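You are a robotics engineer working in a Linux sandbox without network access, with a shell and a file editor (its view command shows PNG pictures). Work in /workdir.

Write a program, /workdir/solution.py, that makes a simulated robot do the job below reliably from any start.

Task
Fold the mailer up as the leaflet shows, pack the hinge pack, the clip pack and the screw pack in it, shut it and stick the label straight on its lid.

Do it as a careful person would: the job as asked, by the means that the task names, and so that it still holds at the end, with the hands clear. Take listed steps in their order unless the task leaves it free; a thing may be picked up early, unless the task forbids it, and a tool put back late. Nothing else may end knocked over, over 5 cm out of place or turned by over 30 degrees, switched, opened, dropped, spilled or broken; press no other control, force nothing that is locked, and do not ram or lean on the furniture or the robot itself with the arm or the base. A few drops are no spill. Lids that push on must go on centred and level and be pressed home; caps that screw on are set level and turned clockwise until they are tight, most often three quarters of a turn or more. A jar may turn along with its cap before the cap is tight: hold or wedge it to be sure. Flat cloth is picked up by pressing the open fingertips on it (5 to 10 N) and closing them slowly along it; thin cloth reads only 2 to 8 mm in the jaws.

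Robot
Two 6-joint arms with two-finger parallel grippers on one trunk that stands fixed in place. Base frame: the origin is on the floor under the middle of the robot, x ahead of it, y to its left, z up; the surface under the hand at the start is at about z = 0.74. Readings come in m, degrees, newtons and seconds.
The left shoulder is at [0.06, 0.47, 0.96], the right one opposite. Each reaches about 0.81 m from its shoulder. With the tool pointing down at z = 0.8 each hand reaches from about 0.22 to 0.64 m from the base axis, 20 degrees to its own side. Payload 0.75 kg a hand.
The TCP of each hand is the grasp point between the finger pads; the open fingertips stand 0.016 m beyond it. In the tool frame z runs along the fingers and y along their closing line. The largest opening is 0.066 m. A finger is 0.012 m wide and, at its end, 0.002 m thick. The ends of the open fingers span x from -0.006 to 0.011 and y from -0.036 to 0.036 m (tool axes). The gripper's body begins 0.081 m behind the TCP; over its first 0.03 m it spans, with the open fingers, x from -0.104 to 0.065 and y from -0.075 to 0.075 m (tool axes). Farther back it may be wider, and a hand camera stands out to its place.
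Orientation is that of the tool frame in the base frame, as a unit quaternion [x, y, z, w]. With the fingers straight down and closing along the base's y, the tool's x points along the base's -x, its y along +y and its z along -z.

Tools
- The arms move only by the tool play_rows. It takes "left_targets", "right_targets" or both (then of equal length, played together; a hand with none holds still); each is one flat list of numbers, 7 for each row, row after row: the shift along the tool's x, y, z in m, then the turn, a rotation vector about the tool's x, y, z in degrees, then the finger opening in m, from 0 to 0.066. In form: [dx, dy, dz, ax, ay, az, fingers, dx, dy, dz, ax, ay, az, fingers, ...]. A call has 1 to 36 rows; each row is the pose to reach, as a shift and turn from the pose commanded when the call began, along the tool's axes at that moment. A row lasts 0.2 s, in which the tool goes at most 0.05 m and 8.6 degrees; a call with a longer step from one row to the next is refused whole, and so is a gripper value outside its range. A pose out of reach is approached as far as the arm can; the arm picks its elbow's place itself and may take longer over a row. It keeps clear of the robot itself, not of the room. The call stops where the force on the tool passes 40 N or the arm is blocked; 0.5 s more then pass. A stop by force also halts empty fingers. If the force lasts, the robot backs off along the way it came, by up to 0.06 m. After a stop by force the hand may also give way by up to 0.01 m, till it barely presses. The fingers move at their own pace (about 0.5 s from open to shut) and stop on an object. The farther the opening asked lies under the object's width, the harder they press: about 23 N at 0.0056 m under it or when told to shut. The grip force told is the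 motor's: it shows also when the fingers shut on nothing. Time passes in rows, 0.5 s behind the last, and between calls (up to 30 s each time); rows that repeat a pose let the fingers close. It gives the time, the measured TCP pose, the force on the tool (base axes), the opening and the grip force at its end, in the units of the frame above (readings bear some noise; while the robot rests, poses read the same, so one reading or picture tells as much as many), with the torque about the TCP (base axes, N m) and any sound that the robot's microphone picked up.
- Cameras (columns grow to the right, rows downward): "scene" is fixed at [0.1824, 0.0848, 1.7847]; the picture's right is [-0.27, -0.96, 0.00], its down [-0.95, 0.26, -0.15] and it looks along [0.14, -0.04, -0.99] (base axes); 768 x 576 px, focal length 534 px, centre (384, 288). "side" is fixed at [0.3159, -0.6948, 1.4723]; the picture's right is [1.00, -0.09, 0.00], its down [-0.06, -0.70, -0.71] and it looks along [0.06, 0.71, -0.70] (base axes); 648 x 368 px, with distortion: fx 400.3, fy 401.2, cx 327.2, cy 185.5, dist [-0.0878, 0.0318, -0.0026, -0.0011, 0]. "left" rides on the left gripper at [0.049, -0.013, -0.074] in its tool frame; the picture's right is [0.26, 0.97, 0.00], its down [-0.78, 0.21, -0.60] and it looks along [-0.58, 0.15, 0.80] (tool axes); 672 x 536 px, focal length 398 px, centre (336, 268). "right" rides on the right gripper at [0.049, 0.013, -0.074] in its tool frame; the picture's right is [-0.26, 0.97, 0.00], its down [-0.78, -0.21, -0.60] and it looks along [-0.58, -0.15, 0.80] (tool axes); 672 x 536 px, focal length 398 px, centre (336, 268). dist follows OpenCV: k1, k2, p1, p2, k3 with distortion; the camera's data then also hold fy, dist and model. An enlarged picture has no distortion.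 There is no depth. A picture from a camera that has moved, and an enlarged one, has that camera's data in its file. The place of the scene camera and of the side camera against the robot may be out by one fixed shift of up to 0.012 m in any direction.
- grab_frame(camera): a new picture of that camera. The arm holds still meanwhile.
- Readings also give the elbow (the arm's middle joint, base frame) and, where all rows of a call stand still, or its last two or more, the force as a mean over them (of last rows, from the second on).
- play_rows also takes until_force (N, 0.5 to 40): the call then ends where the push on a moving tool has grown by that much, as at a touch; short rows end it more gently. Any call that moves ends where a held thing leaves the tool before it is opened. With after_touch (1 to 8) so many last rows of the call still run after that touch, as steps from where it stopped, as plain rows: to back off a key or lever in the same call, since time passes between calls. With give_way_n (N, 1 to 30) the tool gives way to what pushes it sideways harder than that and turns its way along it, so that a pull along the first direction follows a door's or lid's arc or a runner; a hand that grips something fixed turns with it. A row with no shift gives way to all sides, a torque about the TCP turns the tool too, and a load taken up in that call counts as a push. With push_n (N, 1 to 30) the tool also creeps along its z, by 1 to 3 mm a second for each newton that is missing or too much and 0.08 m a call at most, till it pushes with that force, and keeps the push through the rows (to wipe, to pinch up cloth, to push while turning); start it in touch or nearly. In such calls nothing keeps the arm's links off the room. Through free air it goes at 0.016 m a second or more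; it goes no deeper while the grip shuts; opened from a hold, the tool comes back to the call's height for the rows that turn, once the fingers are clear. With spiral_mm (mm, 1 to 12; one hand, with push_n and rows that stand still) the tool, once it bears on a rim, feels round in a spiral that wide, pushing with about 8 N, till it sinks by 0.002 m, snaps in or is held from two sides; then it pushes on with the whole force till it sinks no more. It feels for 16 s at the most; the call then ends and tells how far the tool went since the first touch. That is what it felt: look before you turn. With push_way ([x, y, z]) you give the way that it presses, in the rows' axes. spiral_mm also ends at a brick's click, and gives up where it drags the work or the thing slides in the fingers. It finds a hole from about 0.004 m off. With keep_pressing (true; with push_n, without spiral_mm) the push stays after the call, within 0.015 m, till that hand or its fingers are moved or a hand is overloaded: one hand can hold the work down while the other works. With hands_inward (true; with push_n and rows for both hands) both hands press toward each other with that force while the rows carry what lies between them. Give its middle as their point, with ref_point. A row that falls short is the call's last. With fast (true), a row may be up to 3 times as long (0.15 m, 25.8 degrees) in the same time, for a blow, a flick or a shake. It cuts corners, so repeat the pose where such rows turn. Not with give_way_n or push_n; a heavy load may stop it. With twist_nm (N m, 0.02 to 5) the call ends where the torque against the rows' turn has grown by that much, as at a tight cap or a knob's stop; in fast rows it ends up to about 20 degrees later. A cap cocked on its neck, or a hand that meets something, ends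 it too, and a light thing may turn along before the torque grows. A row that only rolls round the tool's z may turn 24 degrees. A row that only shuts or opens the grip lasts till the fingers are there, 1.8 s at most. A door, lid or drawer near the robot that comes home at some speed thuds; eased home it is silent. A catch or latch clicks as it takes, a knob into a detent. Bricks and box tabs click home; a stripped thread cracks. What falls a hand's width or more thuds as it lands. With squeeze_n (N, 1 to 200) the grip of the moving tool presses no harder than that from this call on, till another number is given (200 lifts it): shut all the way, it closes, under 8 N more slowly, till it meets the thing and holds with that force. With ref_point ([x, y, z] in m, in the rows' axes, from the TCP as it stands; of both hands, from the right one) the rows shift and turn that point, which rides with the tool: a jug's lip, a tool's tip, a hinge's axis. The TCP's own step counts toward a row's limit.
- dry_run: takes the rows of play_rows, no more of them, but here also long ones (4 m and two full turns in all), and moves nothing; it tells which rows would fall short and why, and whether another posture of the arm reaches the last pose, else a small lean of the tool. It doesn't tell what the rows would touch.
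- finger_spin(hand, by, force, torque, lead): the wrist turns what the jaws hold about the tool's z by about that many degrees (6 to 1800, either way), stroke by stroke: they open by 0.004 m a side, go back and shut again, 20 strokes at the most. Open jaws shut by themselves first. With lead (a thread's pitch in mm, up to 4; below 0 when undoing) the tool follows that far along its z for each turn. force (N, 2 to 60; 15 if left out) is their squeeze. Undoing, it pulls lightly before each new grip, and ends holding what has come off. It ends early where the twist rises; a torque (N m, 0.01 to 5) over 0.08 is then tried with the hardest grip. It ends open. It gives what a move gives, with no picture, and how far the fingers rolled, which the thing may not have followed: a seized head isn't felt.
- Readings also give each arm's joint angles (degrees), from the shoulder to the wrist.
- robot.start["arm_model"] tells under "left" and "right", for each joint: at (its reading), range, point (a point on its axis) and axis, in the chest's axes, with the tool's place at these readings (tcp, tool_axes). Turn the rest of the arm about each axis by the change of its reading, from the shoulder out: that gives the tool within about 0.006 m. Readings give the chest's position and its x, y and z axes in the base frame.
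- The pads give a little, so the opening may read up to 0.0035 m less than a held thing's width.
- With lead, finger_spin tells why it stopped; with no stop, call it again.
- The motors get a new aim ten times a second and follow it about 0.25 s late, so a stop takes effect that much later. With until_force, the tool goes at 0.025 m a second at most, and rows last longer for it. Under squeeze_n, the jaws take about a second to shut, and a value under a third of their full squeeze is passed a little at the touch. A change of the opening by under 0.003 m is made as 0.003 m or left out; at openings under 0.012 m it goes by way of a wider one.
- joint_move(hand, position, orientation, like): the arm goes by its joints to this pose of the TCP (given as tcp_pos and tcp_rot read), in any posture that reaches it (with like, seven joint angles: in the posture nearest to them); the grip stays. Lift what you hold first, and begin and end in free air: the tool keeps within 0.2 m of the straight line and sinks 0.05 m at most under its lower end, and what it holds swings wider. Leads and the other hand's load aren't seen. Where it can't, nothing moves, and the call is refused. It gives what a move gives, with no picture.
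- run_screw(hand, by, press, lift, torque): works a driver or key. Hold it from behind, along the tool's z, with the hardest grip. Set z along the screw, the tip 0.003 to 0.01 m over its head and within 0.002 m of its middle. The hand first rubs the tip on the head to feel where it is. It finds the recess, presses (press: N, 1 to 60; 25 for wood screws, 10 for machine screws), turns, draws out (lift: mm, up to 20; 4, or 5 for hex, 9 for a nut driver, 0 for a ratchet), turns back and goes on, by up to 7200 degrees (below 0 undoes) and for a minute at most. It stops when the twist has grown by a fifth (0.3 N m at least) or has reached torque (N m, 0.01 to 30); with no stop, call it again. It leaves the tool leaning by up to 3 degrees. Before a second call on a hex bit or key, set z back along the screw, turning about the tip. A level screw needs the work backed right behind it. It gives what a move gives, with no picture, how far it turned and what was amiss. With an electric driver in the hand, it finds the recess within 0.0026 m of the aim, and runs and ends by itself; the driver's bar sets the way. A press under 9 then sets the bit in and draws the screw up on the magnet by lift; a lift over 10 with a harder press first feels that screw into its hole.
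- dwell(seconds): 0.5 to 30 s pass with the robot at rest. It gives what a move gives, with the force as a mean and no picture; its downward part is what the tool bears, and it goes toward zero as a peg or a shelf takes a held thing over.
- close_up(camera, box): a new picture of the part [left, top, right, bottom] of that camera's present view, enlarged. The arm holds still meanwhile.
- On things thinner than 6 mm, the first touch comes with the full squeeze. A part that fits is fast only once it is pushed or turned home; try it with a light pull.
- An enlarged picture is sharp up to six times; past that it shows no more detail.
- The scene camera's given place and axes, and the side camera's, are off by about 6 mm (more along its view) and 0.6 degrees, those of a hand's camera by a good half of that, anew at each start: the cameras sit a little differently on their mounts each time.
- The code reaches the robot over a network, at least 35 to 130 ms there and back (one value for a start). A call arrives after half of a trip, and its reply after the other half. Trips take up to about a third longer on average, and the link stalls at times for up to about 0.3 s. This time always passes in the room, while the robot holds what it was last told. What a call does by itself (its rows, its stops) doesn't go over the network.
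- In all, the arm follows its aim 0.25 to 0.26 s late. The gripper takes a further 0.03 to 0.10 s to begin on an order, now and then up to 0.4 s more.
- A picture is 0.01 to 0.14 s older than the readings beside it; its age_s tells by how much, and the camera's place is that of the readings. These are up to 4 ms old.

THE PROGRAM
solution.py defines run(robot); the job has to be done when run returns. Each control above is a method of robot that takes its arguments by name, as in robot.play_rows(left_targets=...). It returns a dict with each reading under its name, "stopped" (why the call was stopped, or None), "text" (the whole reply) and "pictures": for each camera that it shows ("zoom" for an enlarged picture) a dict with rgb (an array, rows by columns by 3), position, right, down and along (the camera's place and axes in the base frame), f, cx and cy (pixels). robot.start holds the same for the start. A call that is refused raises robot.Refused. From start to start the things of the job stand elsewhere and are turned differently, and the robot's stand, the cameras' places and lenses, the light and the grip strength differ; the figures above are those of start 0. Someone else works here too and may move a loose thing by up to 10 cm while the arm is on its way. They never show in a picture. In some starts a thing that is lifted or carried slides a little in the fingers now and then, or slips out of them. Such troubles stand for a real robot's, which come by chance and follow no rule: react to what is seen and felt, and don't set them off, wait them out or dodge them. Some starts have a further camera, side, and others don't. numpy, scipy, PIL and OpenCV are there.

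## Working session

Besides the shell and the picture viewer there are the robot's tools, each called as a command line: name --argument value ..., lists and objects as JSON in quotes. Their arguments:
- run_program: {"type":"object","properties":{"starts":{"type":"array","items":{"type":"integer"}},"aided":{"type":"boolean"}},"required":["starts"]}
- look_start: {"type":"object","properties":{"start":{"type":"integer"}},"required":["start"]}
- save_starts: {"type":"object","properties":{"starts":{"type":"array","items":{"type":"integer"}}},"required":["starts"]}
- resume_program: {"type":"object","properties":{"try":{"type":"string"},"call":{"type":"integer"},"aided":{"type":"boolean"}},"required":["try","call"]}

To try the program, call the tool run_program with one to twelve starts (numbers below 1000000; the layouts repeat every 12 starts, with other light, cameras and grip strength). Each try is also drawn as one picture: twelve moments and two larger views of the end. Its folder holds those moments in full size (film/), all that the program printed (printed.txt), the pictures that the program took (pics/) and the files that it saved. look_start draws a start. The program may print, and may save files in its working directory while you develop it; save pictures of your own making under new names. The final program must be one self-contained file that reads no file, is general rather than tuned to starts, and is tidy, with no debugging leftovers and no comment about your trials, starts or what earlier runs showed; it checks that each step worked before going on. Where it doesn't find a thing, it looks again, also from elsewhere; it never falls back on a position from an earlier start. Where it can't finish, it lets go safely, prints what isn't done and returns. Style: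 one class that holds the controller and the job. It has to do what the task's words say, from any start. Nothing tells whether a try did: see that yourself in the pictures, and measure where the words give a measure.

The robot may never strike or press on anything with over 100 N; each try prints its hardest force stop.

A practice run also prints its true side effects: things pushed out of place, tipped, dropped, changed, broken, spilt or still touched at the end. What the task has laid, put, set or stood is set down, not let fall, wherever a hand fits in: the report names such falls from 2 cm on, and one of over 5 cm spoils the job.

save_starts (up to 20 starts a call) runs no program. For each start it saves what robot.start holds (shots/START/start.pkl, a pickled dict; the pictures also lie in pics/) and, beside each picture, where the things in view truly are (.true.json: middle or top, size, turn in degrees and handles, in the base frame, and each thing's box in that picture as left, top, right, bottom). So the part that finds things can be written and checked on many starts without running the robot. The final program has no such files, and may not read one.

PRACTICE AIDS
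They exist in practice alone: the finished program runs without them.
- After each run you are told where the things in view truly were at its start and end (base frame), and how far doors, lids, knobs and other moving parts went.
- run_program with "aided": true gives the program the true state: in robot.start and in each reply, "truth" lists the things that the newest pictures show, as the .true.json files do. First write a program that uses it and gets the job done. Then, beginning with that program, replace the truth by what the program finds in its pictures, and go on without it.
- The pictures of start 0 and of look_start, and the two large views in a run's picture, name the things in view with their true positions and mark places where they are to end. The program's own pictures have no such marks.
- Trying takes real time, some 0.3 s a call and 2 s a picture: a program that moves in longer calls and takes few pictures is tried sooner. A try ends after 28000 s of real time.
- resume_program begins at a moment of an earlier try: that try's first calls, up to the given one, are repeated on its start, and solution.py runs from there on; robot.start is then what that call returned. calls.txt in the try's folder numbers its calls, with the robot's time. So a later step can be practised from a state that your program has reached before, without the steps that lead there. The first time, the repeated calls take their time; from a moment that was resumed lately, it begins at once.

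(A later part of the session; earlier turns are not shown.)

```bash
cd /workdir; sed -n 215,295p src/e_fold.py; grep -n "SIDE_STATES\b" -A3 src/a_head.py | head -12; ls runs/149_start250/pics | wc -l
```

```text
        return where

    def side_turn(self, h):
        """How far the three creases of a side have turned its inner wall."""
        return sum(self.folds[key] for key in side_folds(SIDE[h], SIDE_STATES[0]))

    def raise_side(self, h, attempt):
        """Gets a finger under a side, stands it up and turns its top over the ears, so that both creases are set."""
        outer, top, _ = side_folds(SIDE[h], SIDE_STATES[0])
        in_the_way = self.folds["wing", SIDE[h]] > min(18, 2.3 * (89 - self.folds["back"]))
        if not self.locked and (in_the_way or attempt):
            print('clear wing')
            self.clear_wing(h)
        if self.side_turn(h) < 22:
            self.crank(h, *posed(h, (212.7, -8, 0), 180, 82, -90), 59, 45, 4 + min(attempt, 2) / 2, 1.1)
        self.ang('cranked')
        self.slip_under(h, *self.stroke(h, outer, OUTER, 0)[:2], 30)
        self.ang('under')
        self.go(h, *[self.stroke(h, outer, OUTER, angle) for angle in range(5, 91, 5)])
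        self.ang('upright')
        self.folds[outer] = 90
        for angles in ((0, 12, 24, 36), (46, 56, 66, 76, 86)):
            self.swing(h, [self.stroke(h, top, TOP, angle) for angle in angles])
            self.ang('top')
        self.call("dwell", seconds=5)
        self.go(h, *[self.stroke(h, top, TOP, angle, 0) for angle in (70, 45)])
        self.go(h, (self.aim(h)[0] + [20 * SIDE[h], 0, 50],), step=15)
        self.folds.update(side_folds(SIDE[h], (50, 42, 18)))

    def roll_side(self, h, again):
        """Turns the inner wall over and down, and pinches it to the outer wall till its tabs are over the slots."""
        tip = spot(self.folds, ("inner", SIDE[h]), 212.7 * SIDE[h], 0)
        stops = self.side_stops(h, (ROLL_LOW if again and abs(tip[0]) < 100 else ROLL_HIGH) + ROLL)
        print('tip', tip)
        self.fly(**{h: stops[0][:3]})
        self.go(h, *stops[1:-4], step=7)
        self.ang('rolled')
        self.go(h, *stops[-4:], step=4)
        self.ang('down')
        for stop in self.side_stops(h, PINCH):
            self.go(h, stop, (None,), squeeze_n=20)
        self.ang('pinched')
        self.go(h, (None, None, 0), (None,), squeeze_n=5)
        for force in (16, 23, 29):      # the fingers drag the inner wall down
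            self.go(h, (None, None, 0, -force * UP), *[(None,)] * 5)
            self.ang('pushed')
            if self.clicks >= 2 or self.lag(h)[2] < -6:
                break
        self.go(h, (None, None, None, 0 * UP), (None,), (None, None, 30), (None,), (self.aim(h)[0] + 70 * UP,))
        self.folds.update({(name, SIDE[h]): 90.0 for name in ("front ear", "back ear", "outer", "top", "inner")})

    def lock_side(self, h, force):
        """Presses on a rolled wall so that its tabs click into the floor."""
        place, tool = posed(h, (93, -14, 60), 180, 80, -90)
        self.fly(**{h: (place + 22 * UP, turn("x", 5) @ tool, 0)})
        self.go(h, (place + 10 * UP,))
        self.settle(h, within=1.2)
        self.go(h, (place,), (place - 2 * UP, None, None, -force * UP), *[(None,)] * 4, step=4)
        self.ang('locked')
        self.release(h, up=60)

    def close_side(self, h, attempt):
        """Rolls a raised side over the ears and locks it; if its two tabs weren't heard, it is pressed once more."""
        standing = self.folds["outer", SIDE[h]] > 80
        self.locked.discard(SIDE[h])
        if not standing:
            self.clicks = 0
            for wall, nudge in (("back", self.nudge_back), ("front", self.nudge_front)):
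                if not self.locked or self.folds[wall] <= 84:
                    nudge(h)
            self.roll_side(h, attempt > 0)
        self.lock_side(h, 20 if standing else 15)
        print('clicks', self.clicks)
        if standing or self.clicks >= 2:
            self.locked.add(SIDE[h])
            self.press_top(h)       # this takes the tabs all the way into their slots
            self.ang('seated')
            self.release(h)
225:SIDE_STATES = [(0, 0, 0), (0, 0, 25), (0, 20, 10), (20, 30, 10), (35, 38, 15), (50, 5, 0), (50, 38, 10), (50, 42, 20),
226-               (50, 46, 40), (50, 46, 65), (65, 50, 20), (65, 50, 60), (90, 90, 90)]
227-# How lid and tuck flap may stand once the flap is creased, from upright to shut.
228-LID_STATES = [{"lid": lid, "tuck": 64 if lid < 66 else 88} for lid in range(0, 91, 3)]
280
```

View /workdir/runs/149_start250/film.png

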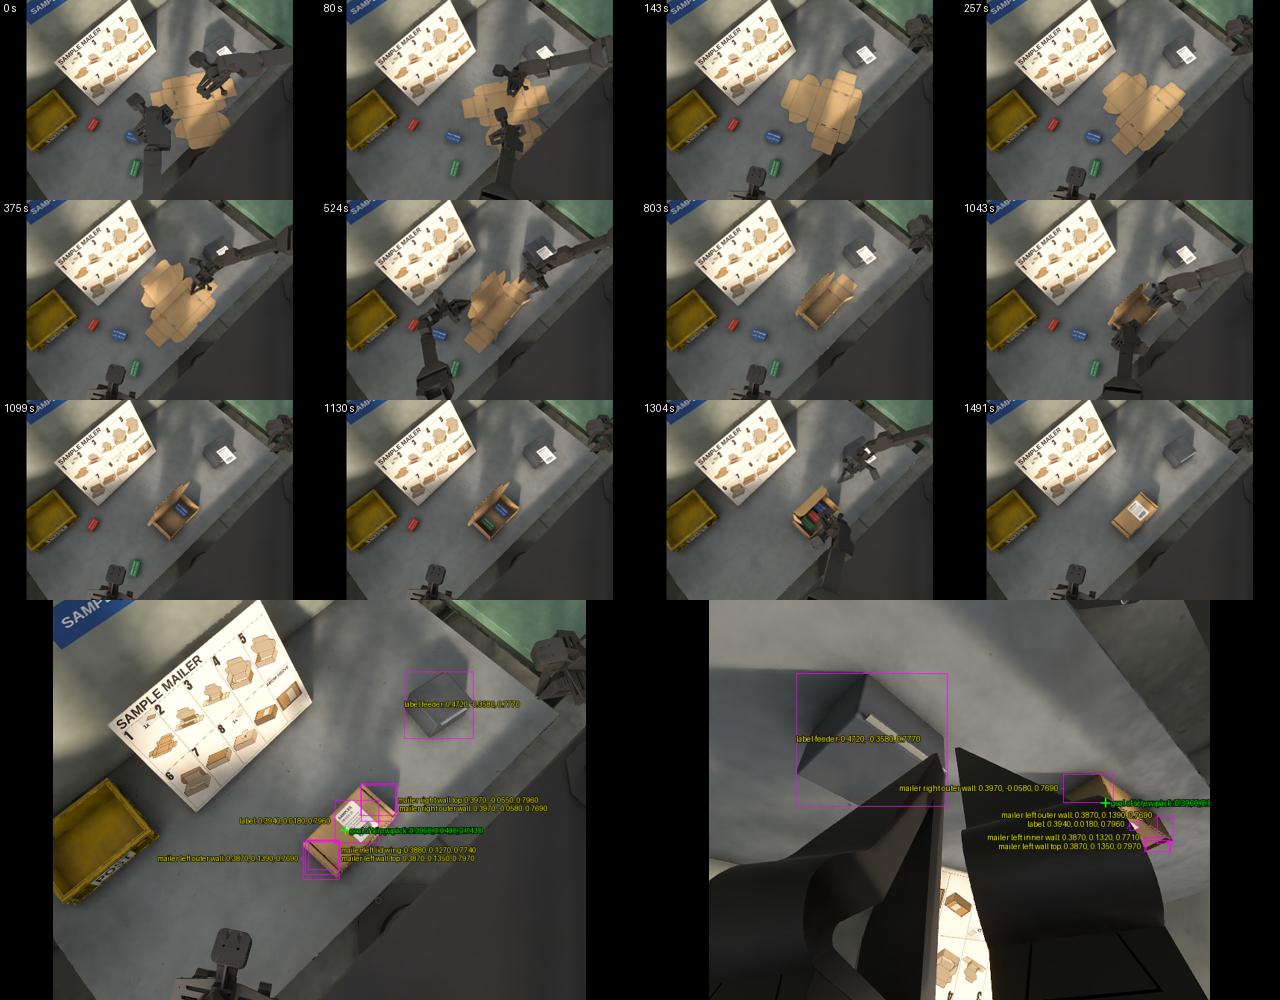

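```bash
cd /workdir; sed -n '1,3p' runs/149_start250/calls.txt | cut -c1-200; grep -n -i "click\|heard" runs/149_start250/calls.txt | cut -c1-200; grep -E "close_up" runs/149_start250/calls.txt | awk '{printf "%s@%s ", $1,$2}'; echo; grep -E "^=====" runs/148_start238/log.txt | tr '\n' ' '; grep -n "def hold_end" -B3 -A12 src/d_place.py | head -5; awk '/===== the left inner wall 0/,/===== the right ears/' runs/148_start238/log.txt | cut -c1-170 | tail -22
```

```text
1 2.1 s play_rows
2 2.9 s joint_move
3 3.7 s joint_move
5@4.0 57@60.2 60@63.6 75@82.5 90@102.8 105@123.0 120@143.2 135@161.9 150@181.1 164@197.8 216@253.8 219@257.1 221@257.3 223@257.6 225@257.9 243@280.4 245@280.7 247@280.9 286@354.3 300@372.9 336@433.3 349@450.4 362@472.6 376@490.8 402@555.1 416@579.0 442@644.5 473@708.5 523@804.4 537@826.2 564@893.0 578@915.7 615@985.9 624@1003.1 660@1063.3 662@1064.0 664@1064.3 674@1080.9 685@1098.2 687@1098.6 689@1098.9 691@1099.3 701@1116.3 708@1129.3 710@1129.8 712@1130.2 714@1130.5 729@1158.4 737@1172.1 739@1172.6 759@1210.0 780@1262.8 795@1310.6 826@1373.7 831@1379.0 833@1379.7 856@1408.0 857@1408.4 859@1409.3 860@1409.6 863@1411.3 864@1411.7 880@1438.8 881@1439.2 904@1485.6 909@1490.8 
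===== raising the lid 0 244 274.7 ===== the front wall 0 279 344.6 ===== the back wall 0 327 421.1 ===== the left ears 0 366 500.8 ===== the left ears 1 405 580.1 ===== the left side wall 0 479 704.3 ===== the left inner wall 0 515 787.9 ===== the right ears 0 563 879.7 ===== the right side wall 0 603 968.6 ===== the right inner wall 0 644 1052.5 ===== the hinge pack 0 687 1123.5 ===== the clip pack 0 711 1155.1 ===== the screw pack 0 734 1185.1 ===== the tuck flap 0 758 1224.8 ===== the left wing 0 777 1262.1 ===== the right wing 0 795 1312.1 ===== shutting the lid 0 808 1357.8 ===== the label 0 845 1425.9 ===== pressing the label down 0 888 1481.3 96-        """Presses on the top of the rolled wall at the hand's own end."""
97-        self.press(16, inward=[-1.3 * SIDE[h], 0, 0], **{h: (*self.end_spot(h), 30)})
98-
99:    def hold_end(self, h):
100-        """Holds the mailer down at the hand's own end: by its floor, astride a rolled wall where there is room.
~ 542 t=845.4 l p=[-94.1 -17.2  12.8] e=[-0.6 -0.2  0.8] F=[0. 0. 0.] op=8 | r p=[ 79.2 -15.5   1.6] e=[ 1.2 -1.5 -1.4] F=[  0.   0. -18.] op=0
~ 542 t=845.4 l p=[-94.1 -17.2  12.8] e=[-0.6 -0.2  0.8] F=[0. 0. 0.] op=8 | r p=[ 79.2 -15.5   1.6] e=[ 1.2 -1.5 -1.4] F=[  0.   0. -18.] op=0
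~ 543 t=846.3 l p=[-94.  -17.1  12.6] e=[-2.  -0.1  0.7] F=[0. 0. 0.] op=9 | r p=[ 79.2 -15.5   1.6] e=[ 1.2 -1.5 -1.4] F=[  0.   0. -18.] op=0
~ 544 t=847.3 l p=[-94.1 -17.1  12.4] e=[-2.1 -0.1  0.5] F=[0. 0. 0.] op=9 | r p=[ 79.5 -15.6   1.8] e=[ 1.5 -1.6 -1.2] F=[  0.   0. -18.] op=0
TEXT 545 849.7 heard: click, click
~ 545 t=849.7 l p=[-94.1 -19.    2.3] e=[-2.1 -2.  -9.7] F=[  0.   0. -16.] op=9 | r p=[ 79.4 -15.7   1.8] e=[ 1.4 -1.7 -1.2] F=[  0.   0. -18.] op=0
~ 546 t=852.5 l p=[-94.6 -17.5  78.2] e=[-2.6 -0.5 -3.7] F=[0. 0. 0.] op=30 | r p=[ 79.3 -15.7   1.8] e=[ 1.3 -1.7 -1.2] F=[  0.   0. -18.] op=0
~ 549 t=855.6 l p=[-93.3 -14.5  70.3] e=[-0.3 -0.5  0.3] F=[0. 0. 0.] op=0 | r p=[ 79.4 -15.7   1.8] e=[ 1.4 -1.7 -1.2] F=[  0.   0. -18.] op=0
~ 550 t=858.3 l p=[-94.7 -14.6  57.6] e=[-1.7 -0.6 -0.4] F=[  0.   0. -15.] op=0 | r p=[ 79.3 -15.6   1.7] e=[ 1.3 -1.6 -1.3] F=[  0.   0. -18.] op=0
~ 551 t=861.1 l p=[-94.8 -12.1 117. ] e=[-1.8  1.9 -1. ] F=[0. 0. 0.] op=10 | r p=[ 79.3 -15.7   1.8] e=[ 1.3 -1.7 -1.2] F=[  0.   0. -18.] op=0
clicks 2
~ 553 t=866.2 l p=[-87.4 -29.   67.2] e=[-1.4 -1.  -1.8] F=[0. 0. 0.] op=30 | r p=[ 79.4 -15.7   1.8] e=[ 1.4 -1.7 -1.2] F=[  0.   0. -18.] op=0
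~ 554 t=866.9 l p=[-85.2 -28.2  68.7] e=[ 0.8 -0.2 -0.3] F=[0. 0. 0.] op=30 | r p=[ 79.4 -15.7   1.8] e=[ 1.4 -1.7 -1.2] F=[  0.   0. -18.] op=0
~ 555 t=867.7 l p=[-85.8 -26.6  70.4] e=[0.2 1.4 1.4] F=[0. 0. 0.] op=30 | r p=[ 79.4 -15.6   1.8] e=[ 1.4 -1.6 -1.2] F=[  0.   0. -18.] op=0
~ 556 t=868.5 l p=[-85.7 -29.   69.5] e=[ 0.3 -1.   0.5] F=[0. 0. 0.] op=30 | r p=[ 79.4 -15.6   1.8] e=[ 1.4 -1.6 -1.2] F=[  0.   0. -18.] op=0
~ 557 t=869.2 l p=[-85.7 -27.9  68.6] e=[ 0.3  0.1 -0.4] F=[0. 0. 0.] op=30 | r p=[ 79.4 -15.6   1.8] e=[ 1.4 -1.6 -1.2] F=[  0.   0. -18.] op=0
~ 558 t=871.0 l p=[-84.3 -27.5  60. ] e=[ 1.7  0.5 -1. ] F=[  1.3   0.  -16. ] op=30 | r p=[ 79.2 -15.5   1.7] e=[ 1.2 -1.5 -1.3] F=[  0.   0. -18.] op=0
~ 559 t=873.4 l p=[-85.4 -25.5  91.1] e=[0.6 2.5 0.1] F=[0. 0. 0.] op=30 | r p=[ 79.3 -15.6   1.8] e=[ 1.3 -1.6 -1.2] F=[  0.   0. -18.] op=0
~ 560 t=876.5 r p=[ 74.6 -12.4  94.5] e=[-3.4  1.6  9.5] F=[0. 0. 0.] op=0
     fit 0.951 [387.9 -12.8] -84.6 front=88 back=88 outerL=90 topL=90 innerL=90
aside [380.  90.]
===== the right ears 0 563 879.7
```

```bash
cd /workdir && cmp solution.py tmp/final_149.py && echo same && diff -r src tmp/src_148 && echo srcsame; wc -l src/*.py solution.py
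```

```text
same
srcsame
   360 src/a_head.py
   280 src/b_ctl.py
   223 src/c_cal.py
   190 src/c_see.py
   152 src/d_place.py
   142 src/dev.py
   292 src/e_fold.py
   202 src/f_pack.py
   111 src/g_shut.py
   144 src/h_label.py
    71 src/i_job.py
    16 src/z_run.py
  1992 solution.py
  4175 total
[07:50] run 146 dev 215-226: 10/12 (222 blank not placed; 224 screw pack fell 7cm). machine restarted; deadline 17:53
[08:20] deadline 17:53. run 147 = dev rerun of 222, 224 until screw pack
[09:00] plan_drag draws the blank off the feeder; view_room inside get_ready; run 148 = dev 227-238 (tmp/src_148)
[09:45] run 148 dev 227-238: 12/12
```

```bash
cd /workdir && cat src/e_fold.py
```

```text
    # ------------------------------------------------------------------ ways of folding
    def give(self, h, way):
        """How many mm the fingertips yield to each newton along that way."""
        axes, points, tip, _ = chain(h, self.goal[h])
        levers = np.cross(axes, tip - points) @ turn("z", self.yaw) @ way
        return (levers ** 2 / STIFFNESS).sum() / 1000

    def swing(self, h, stops, within=1.5, most=5):
        """Follows stops along a flap's arc, then pushes on along it till the fingertips are at the last one."""
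        self.go(h, *stops, step=10)
        way, push, more = unit(stops[-1][0] - stops[-2][0]), self.push[h], 0
        for _ in range(5):
            short = -self.lag(h) @ way
            if abs(short) < within or not -1.5 < more < most:
                break
            more = np.clip(more + 0.8 * short / self.give(h, way), -1.5, most)
            print('  more', round(short, 1), round(more, 1))
            self.go(h, (None, None, None, push + more * way), (None,))

    def stroke(self, h, panel, keys, angle, push=1):
        """The stop of a stroke at that angle of the panel's crease."""
        keys = A(keys, float)
        x, y, z, azimuth, pitch, roll, opening, force = (np.interp(angle, keys[:, 0], column) for column in keys.T[1:])
        point, tool = posed(h, (x, y, z), azimuth, pitch, roll)
        axes, shift, _ = panels({**self.folds, panel: angle})[panel]
        across = tool[:, 1] * np.sign(tool[2, 1])
        return axes @ point + shift + opening / 2 * across, tool, opening, push * force * axes[:, 2]

    def fold(self, h, panel, keys, start, end, step=5):
        """Takes a panel from its rest to that angle, holds it while the crease sets and lets it spring back."""
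        self.swing(h, [self.stroke(h, panel, keys, a, np.clip((a - start) / 30, 0, 1))
                       for a in np.linspace(start, end, 2 + int((end - start) / step))])
        self.call("dwell", seconds=9)
        self.show('held', h); self.ang()
        rest = SET * end
        self.go(h, *[self.stroke(h, panel, keys, a, max(0, a - rest) / (end - rest))
                     for a in np.arange(end, rest - 15, -8)], step=15)
        self.folds[panel] = rest
        if panel in ("front", "back") and end > 140:        # the flat ears were bent back on the side walls
            self.folds.update({(panel + " ear", side): -20.0 for side in (-1, 1)})

    def push_over(self, h, panel, keys, end, lead, step=5):
        """Folds a panel with shut fingers that come up behind it from `lead` away."""
        start = self.folds[panel] - 4
        place, tool, _, push = self.stroke(h, panel, keys, start)
        place = place - lead * unit(push)
        self.fly(**{h: (place - 70 * tool[:, 2], tool, 0)})
        self.go(h, (place,), step=20)
        self.settle(h, within=2.5)
        self.fold(h, panel, keys, start, end, step)
        self.back_off(h, 70)

    def crank(self, h, edge, tool, radius, angle, force, lift, aside=0):
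        """Lifts a flat flap by its edge: the lower pad is pushed against it and takes it along on its arc.

        Tells how much higher than planned the pad got."""
        across = tool[:, 1] * np.sign(tool[2, 1])
        edge, inward = edge + 33 * across, unit(across * [1, 1, 0])
        self.fly(**{h: (edge - 9 * inward + 30 * UP, tool, 66)})
        self.go(h, (edge - 9 * inward + 6 * UP,), step=13)
        self.settle(h, within=1.2)
        self.go(h, (edge - 8 * inward,), (None, None, None, -4 * UP), step=3)
        foot = edge + self.lag(h)[2] * UP
        self.go(h, *[(foot - 8 * (1 - u) * inward, None, None, 3 * u * inward - 1.5 * UP)
                     for u in (0.25, 0.5, 0.75, 1)])
        if self.lag(h) @ inward < -3:       # the tip has stuck on the table
            self.go(h, (foot + UP, None, None, 2 * inward), (None,), (foot,))
        self.go(h, (None, None, None, 3 * inward - 5 * UP), (None,))
        self.go(h, (None, None, None, force * (inward + aside) - 4 * UP), (None, None, None, force * (inward + aside)))
        met, top, stops = self.lag(h) @ inward, np.radians(angle), []
        if met > 9:
            raise Trouble("the finger missed a flap's edge")
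        for a in np.r_[1.5 / radius, np.linspace(3 / radius, top, int(radius * top / 2.5))]:
            radial, along = np.cos(a) * inward - np.sin(a) * UP, np.cos(a) * UP + np.sin(a) * inward
            stops.append((foot + (max(met, 0) + radius) * inward - radius * radial, None, None,
                          force * min(1, 1.75 - 1.2 * a / top) * (radial + aside) + lift * min(4 * a, 1) * along))
        self.swing(h, stops, within=3, most=2.5)
        print('crank', force, (foot - edge)[2].round(1), round(met, 1), self.lag(h))
        beyond = self.lag(h)[2]
        self.go(h, (None, None, None, 0 * UP), (self.aim(h)[0] * UP + (edge - 9 * inward) * [1, 1, 0],), step=15)
        return beyond

    def slip_under(self, h, place, tool, length):
        """Feels for the table and takes the lower finger that far inward under a raised edge, to that place."""
        start = place + [length * SIDE[h], 0, 0]
        self.fly(**{h: (start + [7 * SIDE[h], 0, 21], tool, 66)})
        self.go(h, (start + 7 * UP,), step=15)
        self.settle(h, within=1.5)
        self.go(h, (start,), (None, None, None, -3 * UP), step=4)
        clear = (self.lag(h)[2] + 2) * UP       # a tip that rubs on the table digs in
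        self.go(h, (start + clear, None, None, 0 * UP), (place + clear, None, None, [-SIDE[h], 0, 0]), step=4)

    def back_off(self, h, length=60):
        """Draws a hand back along its fingers."""
        place, tool = self.aim(h)
        self.go(h, (None, None, None, 0 * UP), (place - length * tool[:, 2],))

    # ------------------------------------------------------------------ the walls
    def lift_back(self, attempt):
        """Gets a finger under the left wing and turns lid and back wall up like a page."""
        if attempt == 2 or not self.folds["wing", -1]:
            self.press(22, right=(A([70, 180, 3.0]), pointing(170, 60)))
            beyond = self.crank("left", *posed("left", (132.7, 180, 0), 180, 82, 90), 45, 34, 4.5, 1.3)
            self.folds["wing", -1] = 14
            self.release("right")
            if beyond > 5.5:        # a wing that keeps too much of its fold would be in the side wall's way
                place, tool = posed("left", (120, 175, 6), 180, 80)
                self.fly(left=(place + 45 * UP, tool, 0))
                self.go("left", (place + 18 * UP,), (place, None, None, -2 * UP), *[(None,)] * 20, step=6)
                self.ang('flattened')
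                self.release("left")
        self.press(22, right=(A([25, -16, 6.0]), pointing(110, 55), 66))
        self.ang('cranked', 'left')
        place, tool = self.stroke("left", "back", PAGE, 0)[:2]
        self.slip_under("left", place + [-3, 0, -9], tool, 26)
        self.ang('under', 'left')
        self.fold("left", "back", PAGE, 0, 88)
        self.back_off("left")
        self.release("right")

    def crease_back(self, attempt):
        """Pushes the raised lid over from behind, so that the back wall is left standing."""
        self.press(22 - attempt, right=(*BACK_HOLD, 66))
        if self.folds["back"] < 66:
            self.push_over("left", "back", BACK, 128, 7)
        self.push_over("left", "back", BACK_LOW, 151 + 2 * min(attempt, 2), 8)
        self.release("right")

    def raise_front(self):
        """Lifts the front wall by its edge if it lies flat, and pushes it over so that it is left standing."""
        self.press(22, right=(A([71, 22, 3.0]), pointing(174, 45, 93)))
        if self.folds["front"] < 15:
            self.crank("left", *posed("left", (-57, -109, 0), 90, 79, 90), 55, 45, 6.5, 2.4, A([0.1, 0, 0]))
            self.folds["front"] = 22
            self.ang('cranked')
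        start = max(24, self.folds["front"] - 7)
        place, tool = self.stroke("left", "front", FRONT, start)[:2]
        self.fly(left=(place + [0, -13, 45], tool, 66))
        self.go("left", (place + [0, -13, 0],), step=15)
        self.settle("left")
        self.go("left", (place,), step=5)
        self.fold("left", "front", FRONT, start, 152 + 4 * (start > 66))
        self.go("left", (self.aim("left")[0] + [0, -5, 50],))
        self.release("right", up=15)

    def fold_ears(self, h, attempt):
        """Pushes the ears of one end in, low down where their walls give least."""
        for name in EARS:
            ear = name, SIDE[h]
            if self.folds[ear] <= 72:
                self.push_over(h, ear, EARS[name], 149 + 4 * attempt, 10 if self.folds[ear] > 10 else 24, 8)

    def nudge_back(self, h):
        """Pushes the back wall upright again; folding an ear leans it outward."""
        stops = [self.stroke(h, "back", BACK_LOW, angle, 0.5) for angle in range(62, 101, 4)]
        place, tool = stops[0][:2]
        self.fly(**{h: (place - 60 * tool[:, 2], tool, 0)})
        self.go(h, *stops, (None,), (None,), step=15)
        self.show('nudged', h); self.ang()
        self.go(h, *[(*stop[:3], 0 * UP) for stop in stops[-3::-2]], step=15)
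        self.back_off(h)
        self.folds["back"] = 87.0

    def nudge_front(self, h):
        """Astride the front wall, pushes it in till its ear stands on the floor and then draws it a little back.

        Leaning outward it would lift its ear into the way of a side's top; leaning inward it would be in the way."""
        place, tool = posed(h, (40, spot(self.folds, "front", 0, -109)[1], 44), 90, 88, 90)
        self.fly(**{h: (place + 40 * UP, tool, 30)})
        self.go(h, (place + 20 * UP,))
        self.settle(h, within=2.5)
        self.go(h, (place,), ([place[0], -32, 44], None, None, [0, 0.3, 0]), (None,), (None,), step=5)
        self.show('nudged', h); self.ang()
        place[1] = self.pose(h)[0][1] - 30
        self.go(h, (place + [0, 6, 0], None, None, 0 * UP), step=12)
        self.swing(h, [(place + [0, y, 0],) for y in (4, 2, 0)], within=0.8, most=2)
        self.show('drawn', h); self.ang()
        self.go(h, (place + [0, 12, 0], None, None, 0 * UP), (place + [0, 12, 45],))
        self.ang('left', h)
        self.folds["front"] = 88.5

    def clear_wing(self, h):
        """Presses a bent wing flat between the fingers and leans the lid back, out of the rising side's way."""
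        def stop(angle, before=0, short=0):
            place, tool = posed(h, (74, -before, 96), 192, 25)
            lean = turn("x", angle - 90)
            return lean @ (place - short * tool[:, 2]) + [0, 54, 1.5], lean @ tool

        back = self.folds["back"]
        self.fly(**{h: (*stop(back, 16, 90), 66)})
        self.go(h, stop(back, 16), (*stop(back), 42), (None, None, 0), (None,), step=15, squeeze_n=20)
        self.ang('flat')
        self.go(h, stop(72), step=6)
        self.call("dwell", seconds=9)
        self.ang('flat')
        self.go(h, (None, None, 60), (None,), stop(72, 10, 90))
        self.ang('flattened')

    def side_stops(self, h, keys):
        """The stops of a stroke across a side's creases."""
        stops = []
        for x, z, pitch, opening, push_x, push_z in keys:
            place, tool = posed(h, (x, -17, z), 180, pitch, -90)
            tool = turn("x", 5) @ tool
            stops.append((place + opening / 2 * tool[:, 1] * np.sign(SIDE[h] * tool[0, 1]), tool, opening,
                          A([SIDE[h] * push_x, 0, push_z])))
        return stops

    def clear_of_feeder(self, start, place, tool):
        """The first place for the mailer, from there leftward, where the right hand in that pose clears the feeder."""
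        for where in start + np.outer(range(0, 81, 10), [0, 1]):
            if clearance((self.room - [*where, self.table]) @ turn("z", -90), place, tool, 66) > 24:
                break
        print('aside', where)
        return where

    def side_turn(self, h):
        """How far the three creases of a side have turned its inner wall."""
        return sum(self.folds[key] for key in side_folds(SIDE[h], SIDE_STATES[0]))

    def raise_side(self, h, attempt):
        """Gets a finger under a side, stands it up and turns its top over the ears, so that both creases are set."""
        outer, top, _ = side_folds(SIDE[h], SIDE_STATES[0])
        in_the_way = self.folds["wing", SIDE[h]] > min(18, 2.3 * (89 - self.folds["back"]))
        if not self.locked and (in_the_way or attempt):
            print('clear wing')
            self.clear_wing(h)
        if self.side_turn(h) < 22:
            self.crank(h, *posed(h, (212.7, -8, 0), 180, 82, -90), 59, 45, 4 + min(attempt, 2) / 2, 1.1)
        self.ang('cranked')
        self.slip_under(h, *self.stroke(h, outer, OUTER, 0)[:2], 30)
        self.ang('under')
        self.go(h, *[self.stroke(h, outer, OUTER, angle) for angle in range(5, 91, 5)])
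        self.ang('upright')
        self.folds[outer] = 90
        for angles in ((0, 12, 24, 36), (46, 56, 66, 76, 86)):
            self.swing(h, [self.stroke(h, top, TOP, angle) for angle in angles])
            self.ang('top')
        self.call("dwell", seconds=5)
        self.go(h, *[self.stroke(h, top, TOP, angle, 0) for angle in (70, 45)])
        self.go(h, (self.aim(h)[0] + [20 * SIDE[h], 0, 50],), step=15)
        self.folds.update(side_folds(SIDE[h], (50, 42, 18)))

    def roll_side(self, h, again):
        """Turns the inner wall over and down, and pinches it to the outer wall till its tabs are over the slots."""
        tip = spot(self.folds, ("inner", SIDE[h]), 212.7 * SIDE[h], 0)
        stops = self.side_stops(h, (ROLL_LOW if again and abs(tip[0]) < 100 else ROLL_HIGH) + ROLL)
        print('tip', tip)
        self.fly(**{h: stops[0][:3]})
        self.go(h, *stops[1:-4], step=7)
        self.ang('rolled')
        self.go(h, *stops[-4:], step=4)
        self.ang('down')
        for stop in self.side_stops(h, PINCH):
            self.go(h, stop, (None,), squeeze_n=20)
        self.ang('pinched')
        self.go(h, (None, None, 0), (None,), squeeze_n=5)
        for force in (16, 23, 29):      # the fingers drag the inner wall down
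            self.go(h, (None, None, 0, -force * UP), *[(None,)] * 5)
            self.ang('pushed')
            if self.clicks >= 2 or self.lag(h)[2] < -6:
                break
        self.go(h, (None, None, None, 0 * UP), (None,), (None, None, 30), (None,), (self.aim(h)[0] + 70 * UP,))
        self.folds.update({(name, SIDE[h]): 90.0 for name in ("front ear", "back ear", "outer", "top", "inner")})

    def lock_side(self, h, force):
        """Presses on a rolled wall so that its tabs click into the floor."""
        place, tool = posed(h, (93, -14, 60), 180, 80, -90)
        self.fly(**{h: (place + 22 * UP, turn("x", 5) @ tool, 0)})
        self.go(h, (place + 10 * UP,))
        self.settle(h, within=1.2)
        self.go(h, (place,), (place - 2 * UP, None, None, -force * UP), *[(None,)] * 4, step=4)
        self.ang('locked')
        self.release(h, up=60)

    def close_side(self, h, attempt):
        """Rolls a raised side over the ears and locks it; if its two tabs weren't heard, it is pressed once more."""
        standing = self.folds["outer", SIDE[h]] > 80
        self.locked.discard(SIDE[h])
        if not standing:
            self.clicks = 0
            for wall, nudge in (("back", self.nudge_back), ("front", self.nudge_front)):
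                if not self.locked or self.folds[wall] <= 84:
                    nudge(h)
            self.roll_side(h, attempt > 0)
        self.lock_side(h, 20 if standing else 15)
        print('clicks', self.clicks)
        if standing or self.clicks >= 2:
            self.locked.add(SIDE[h])
            self.press_top(h)       # this takes the tabs all the way into their slots
            self.ang('seated')
            self.release(h)
```

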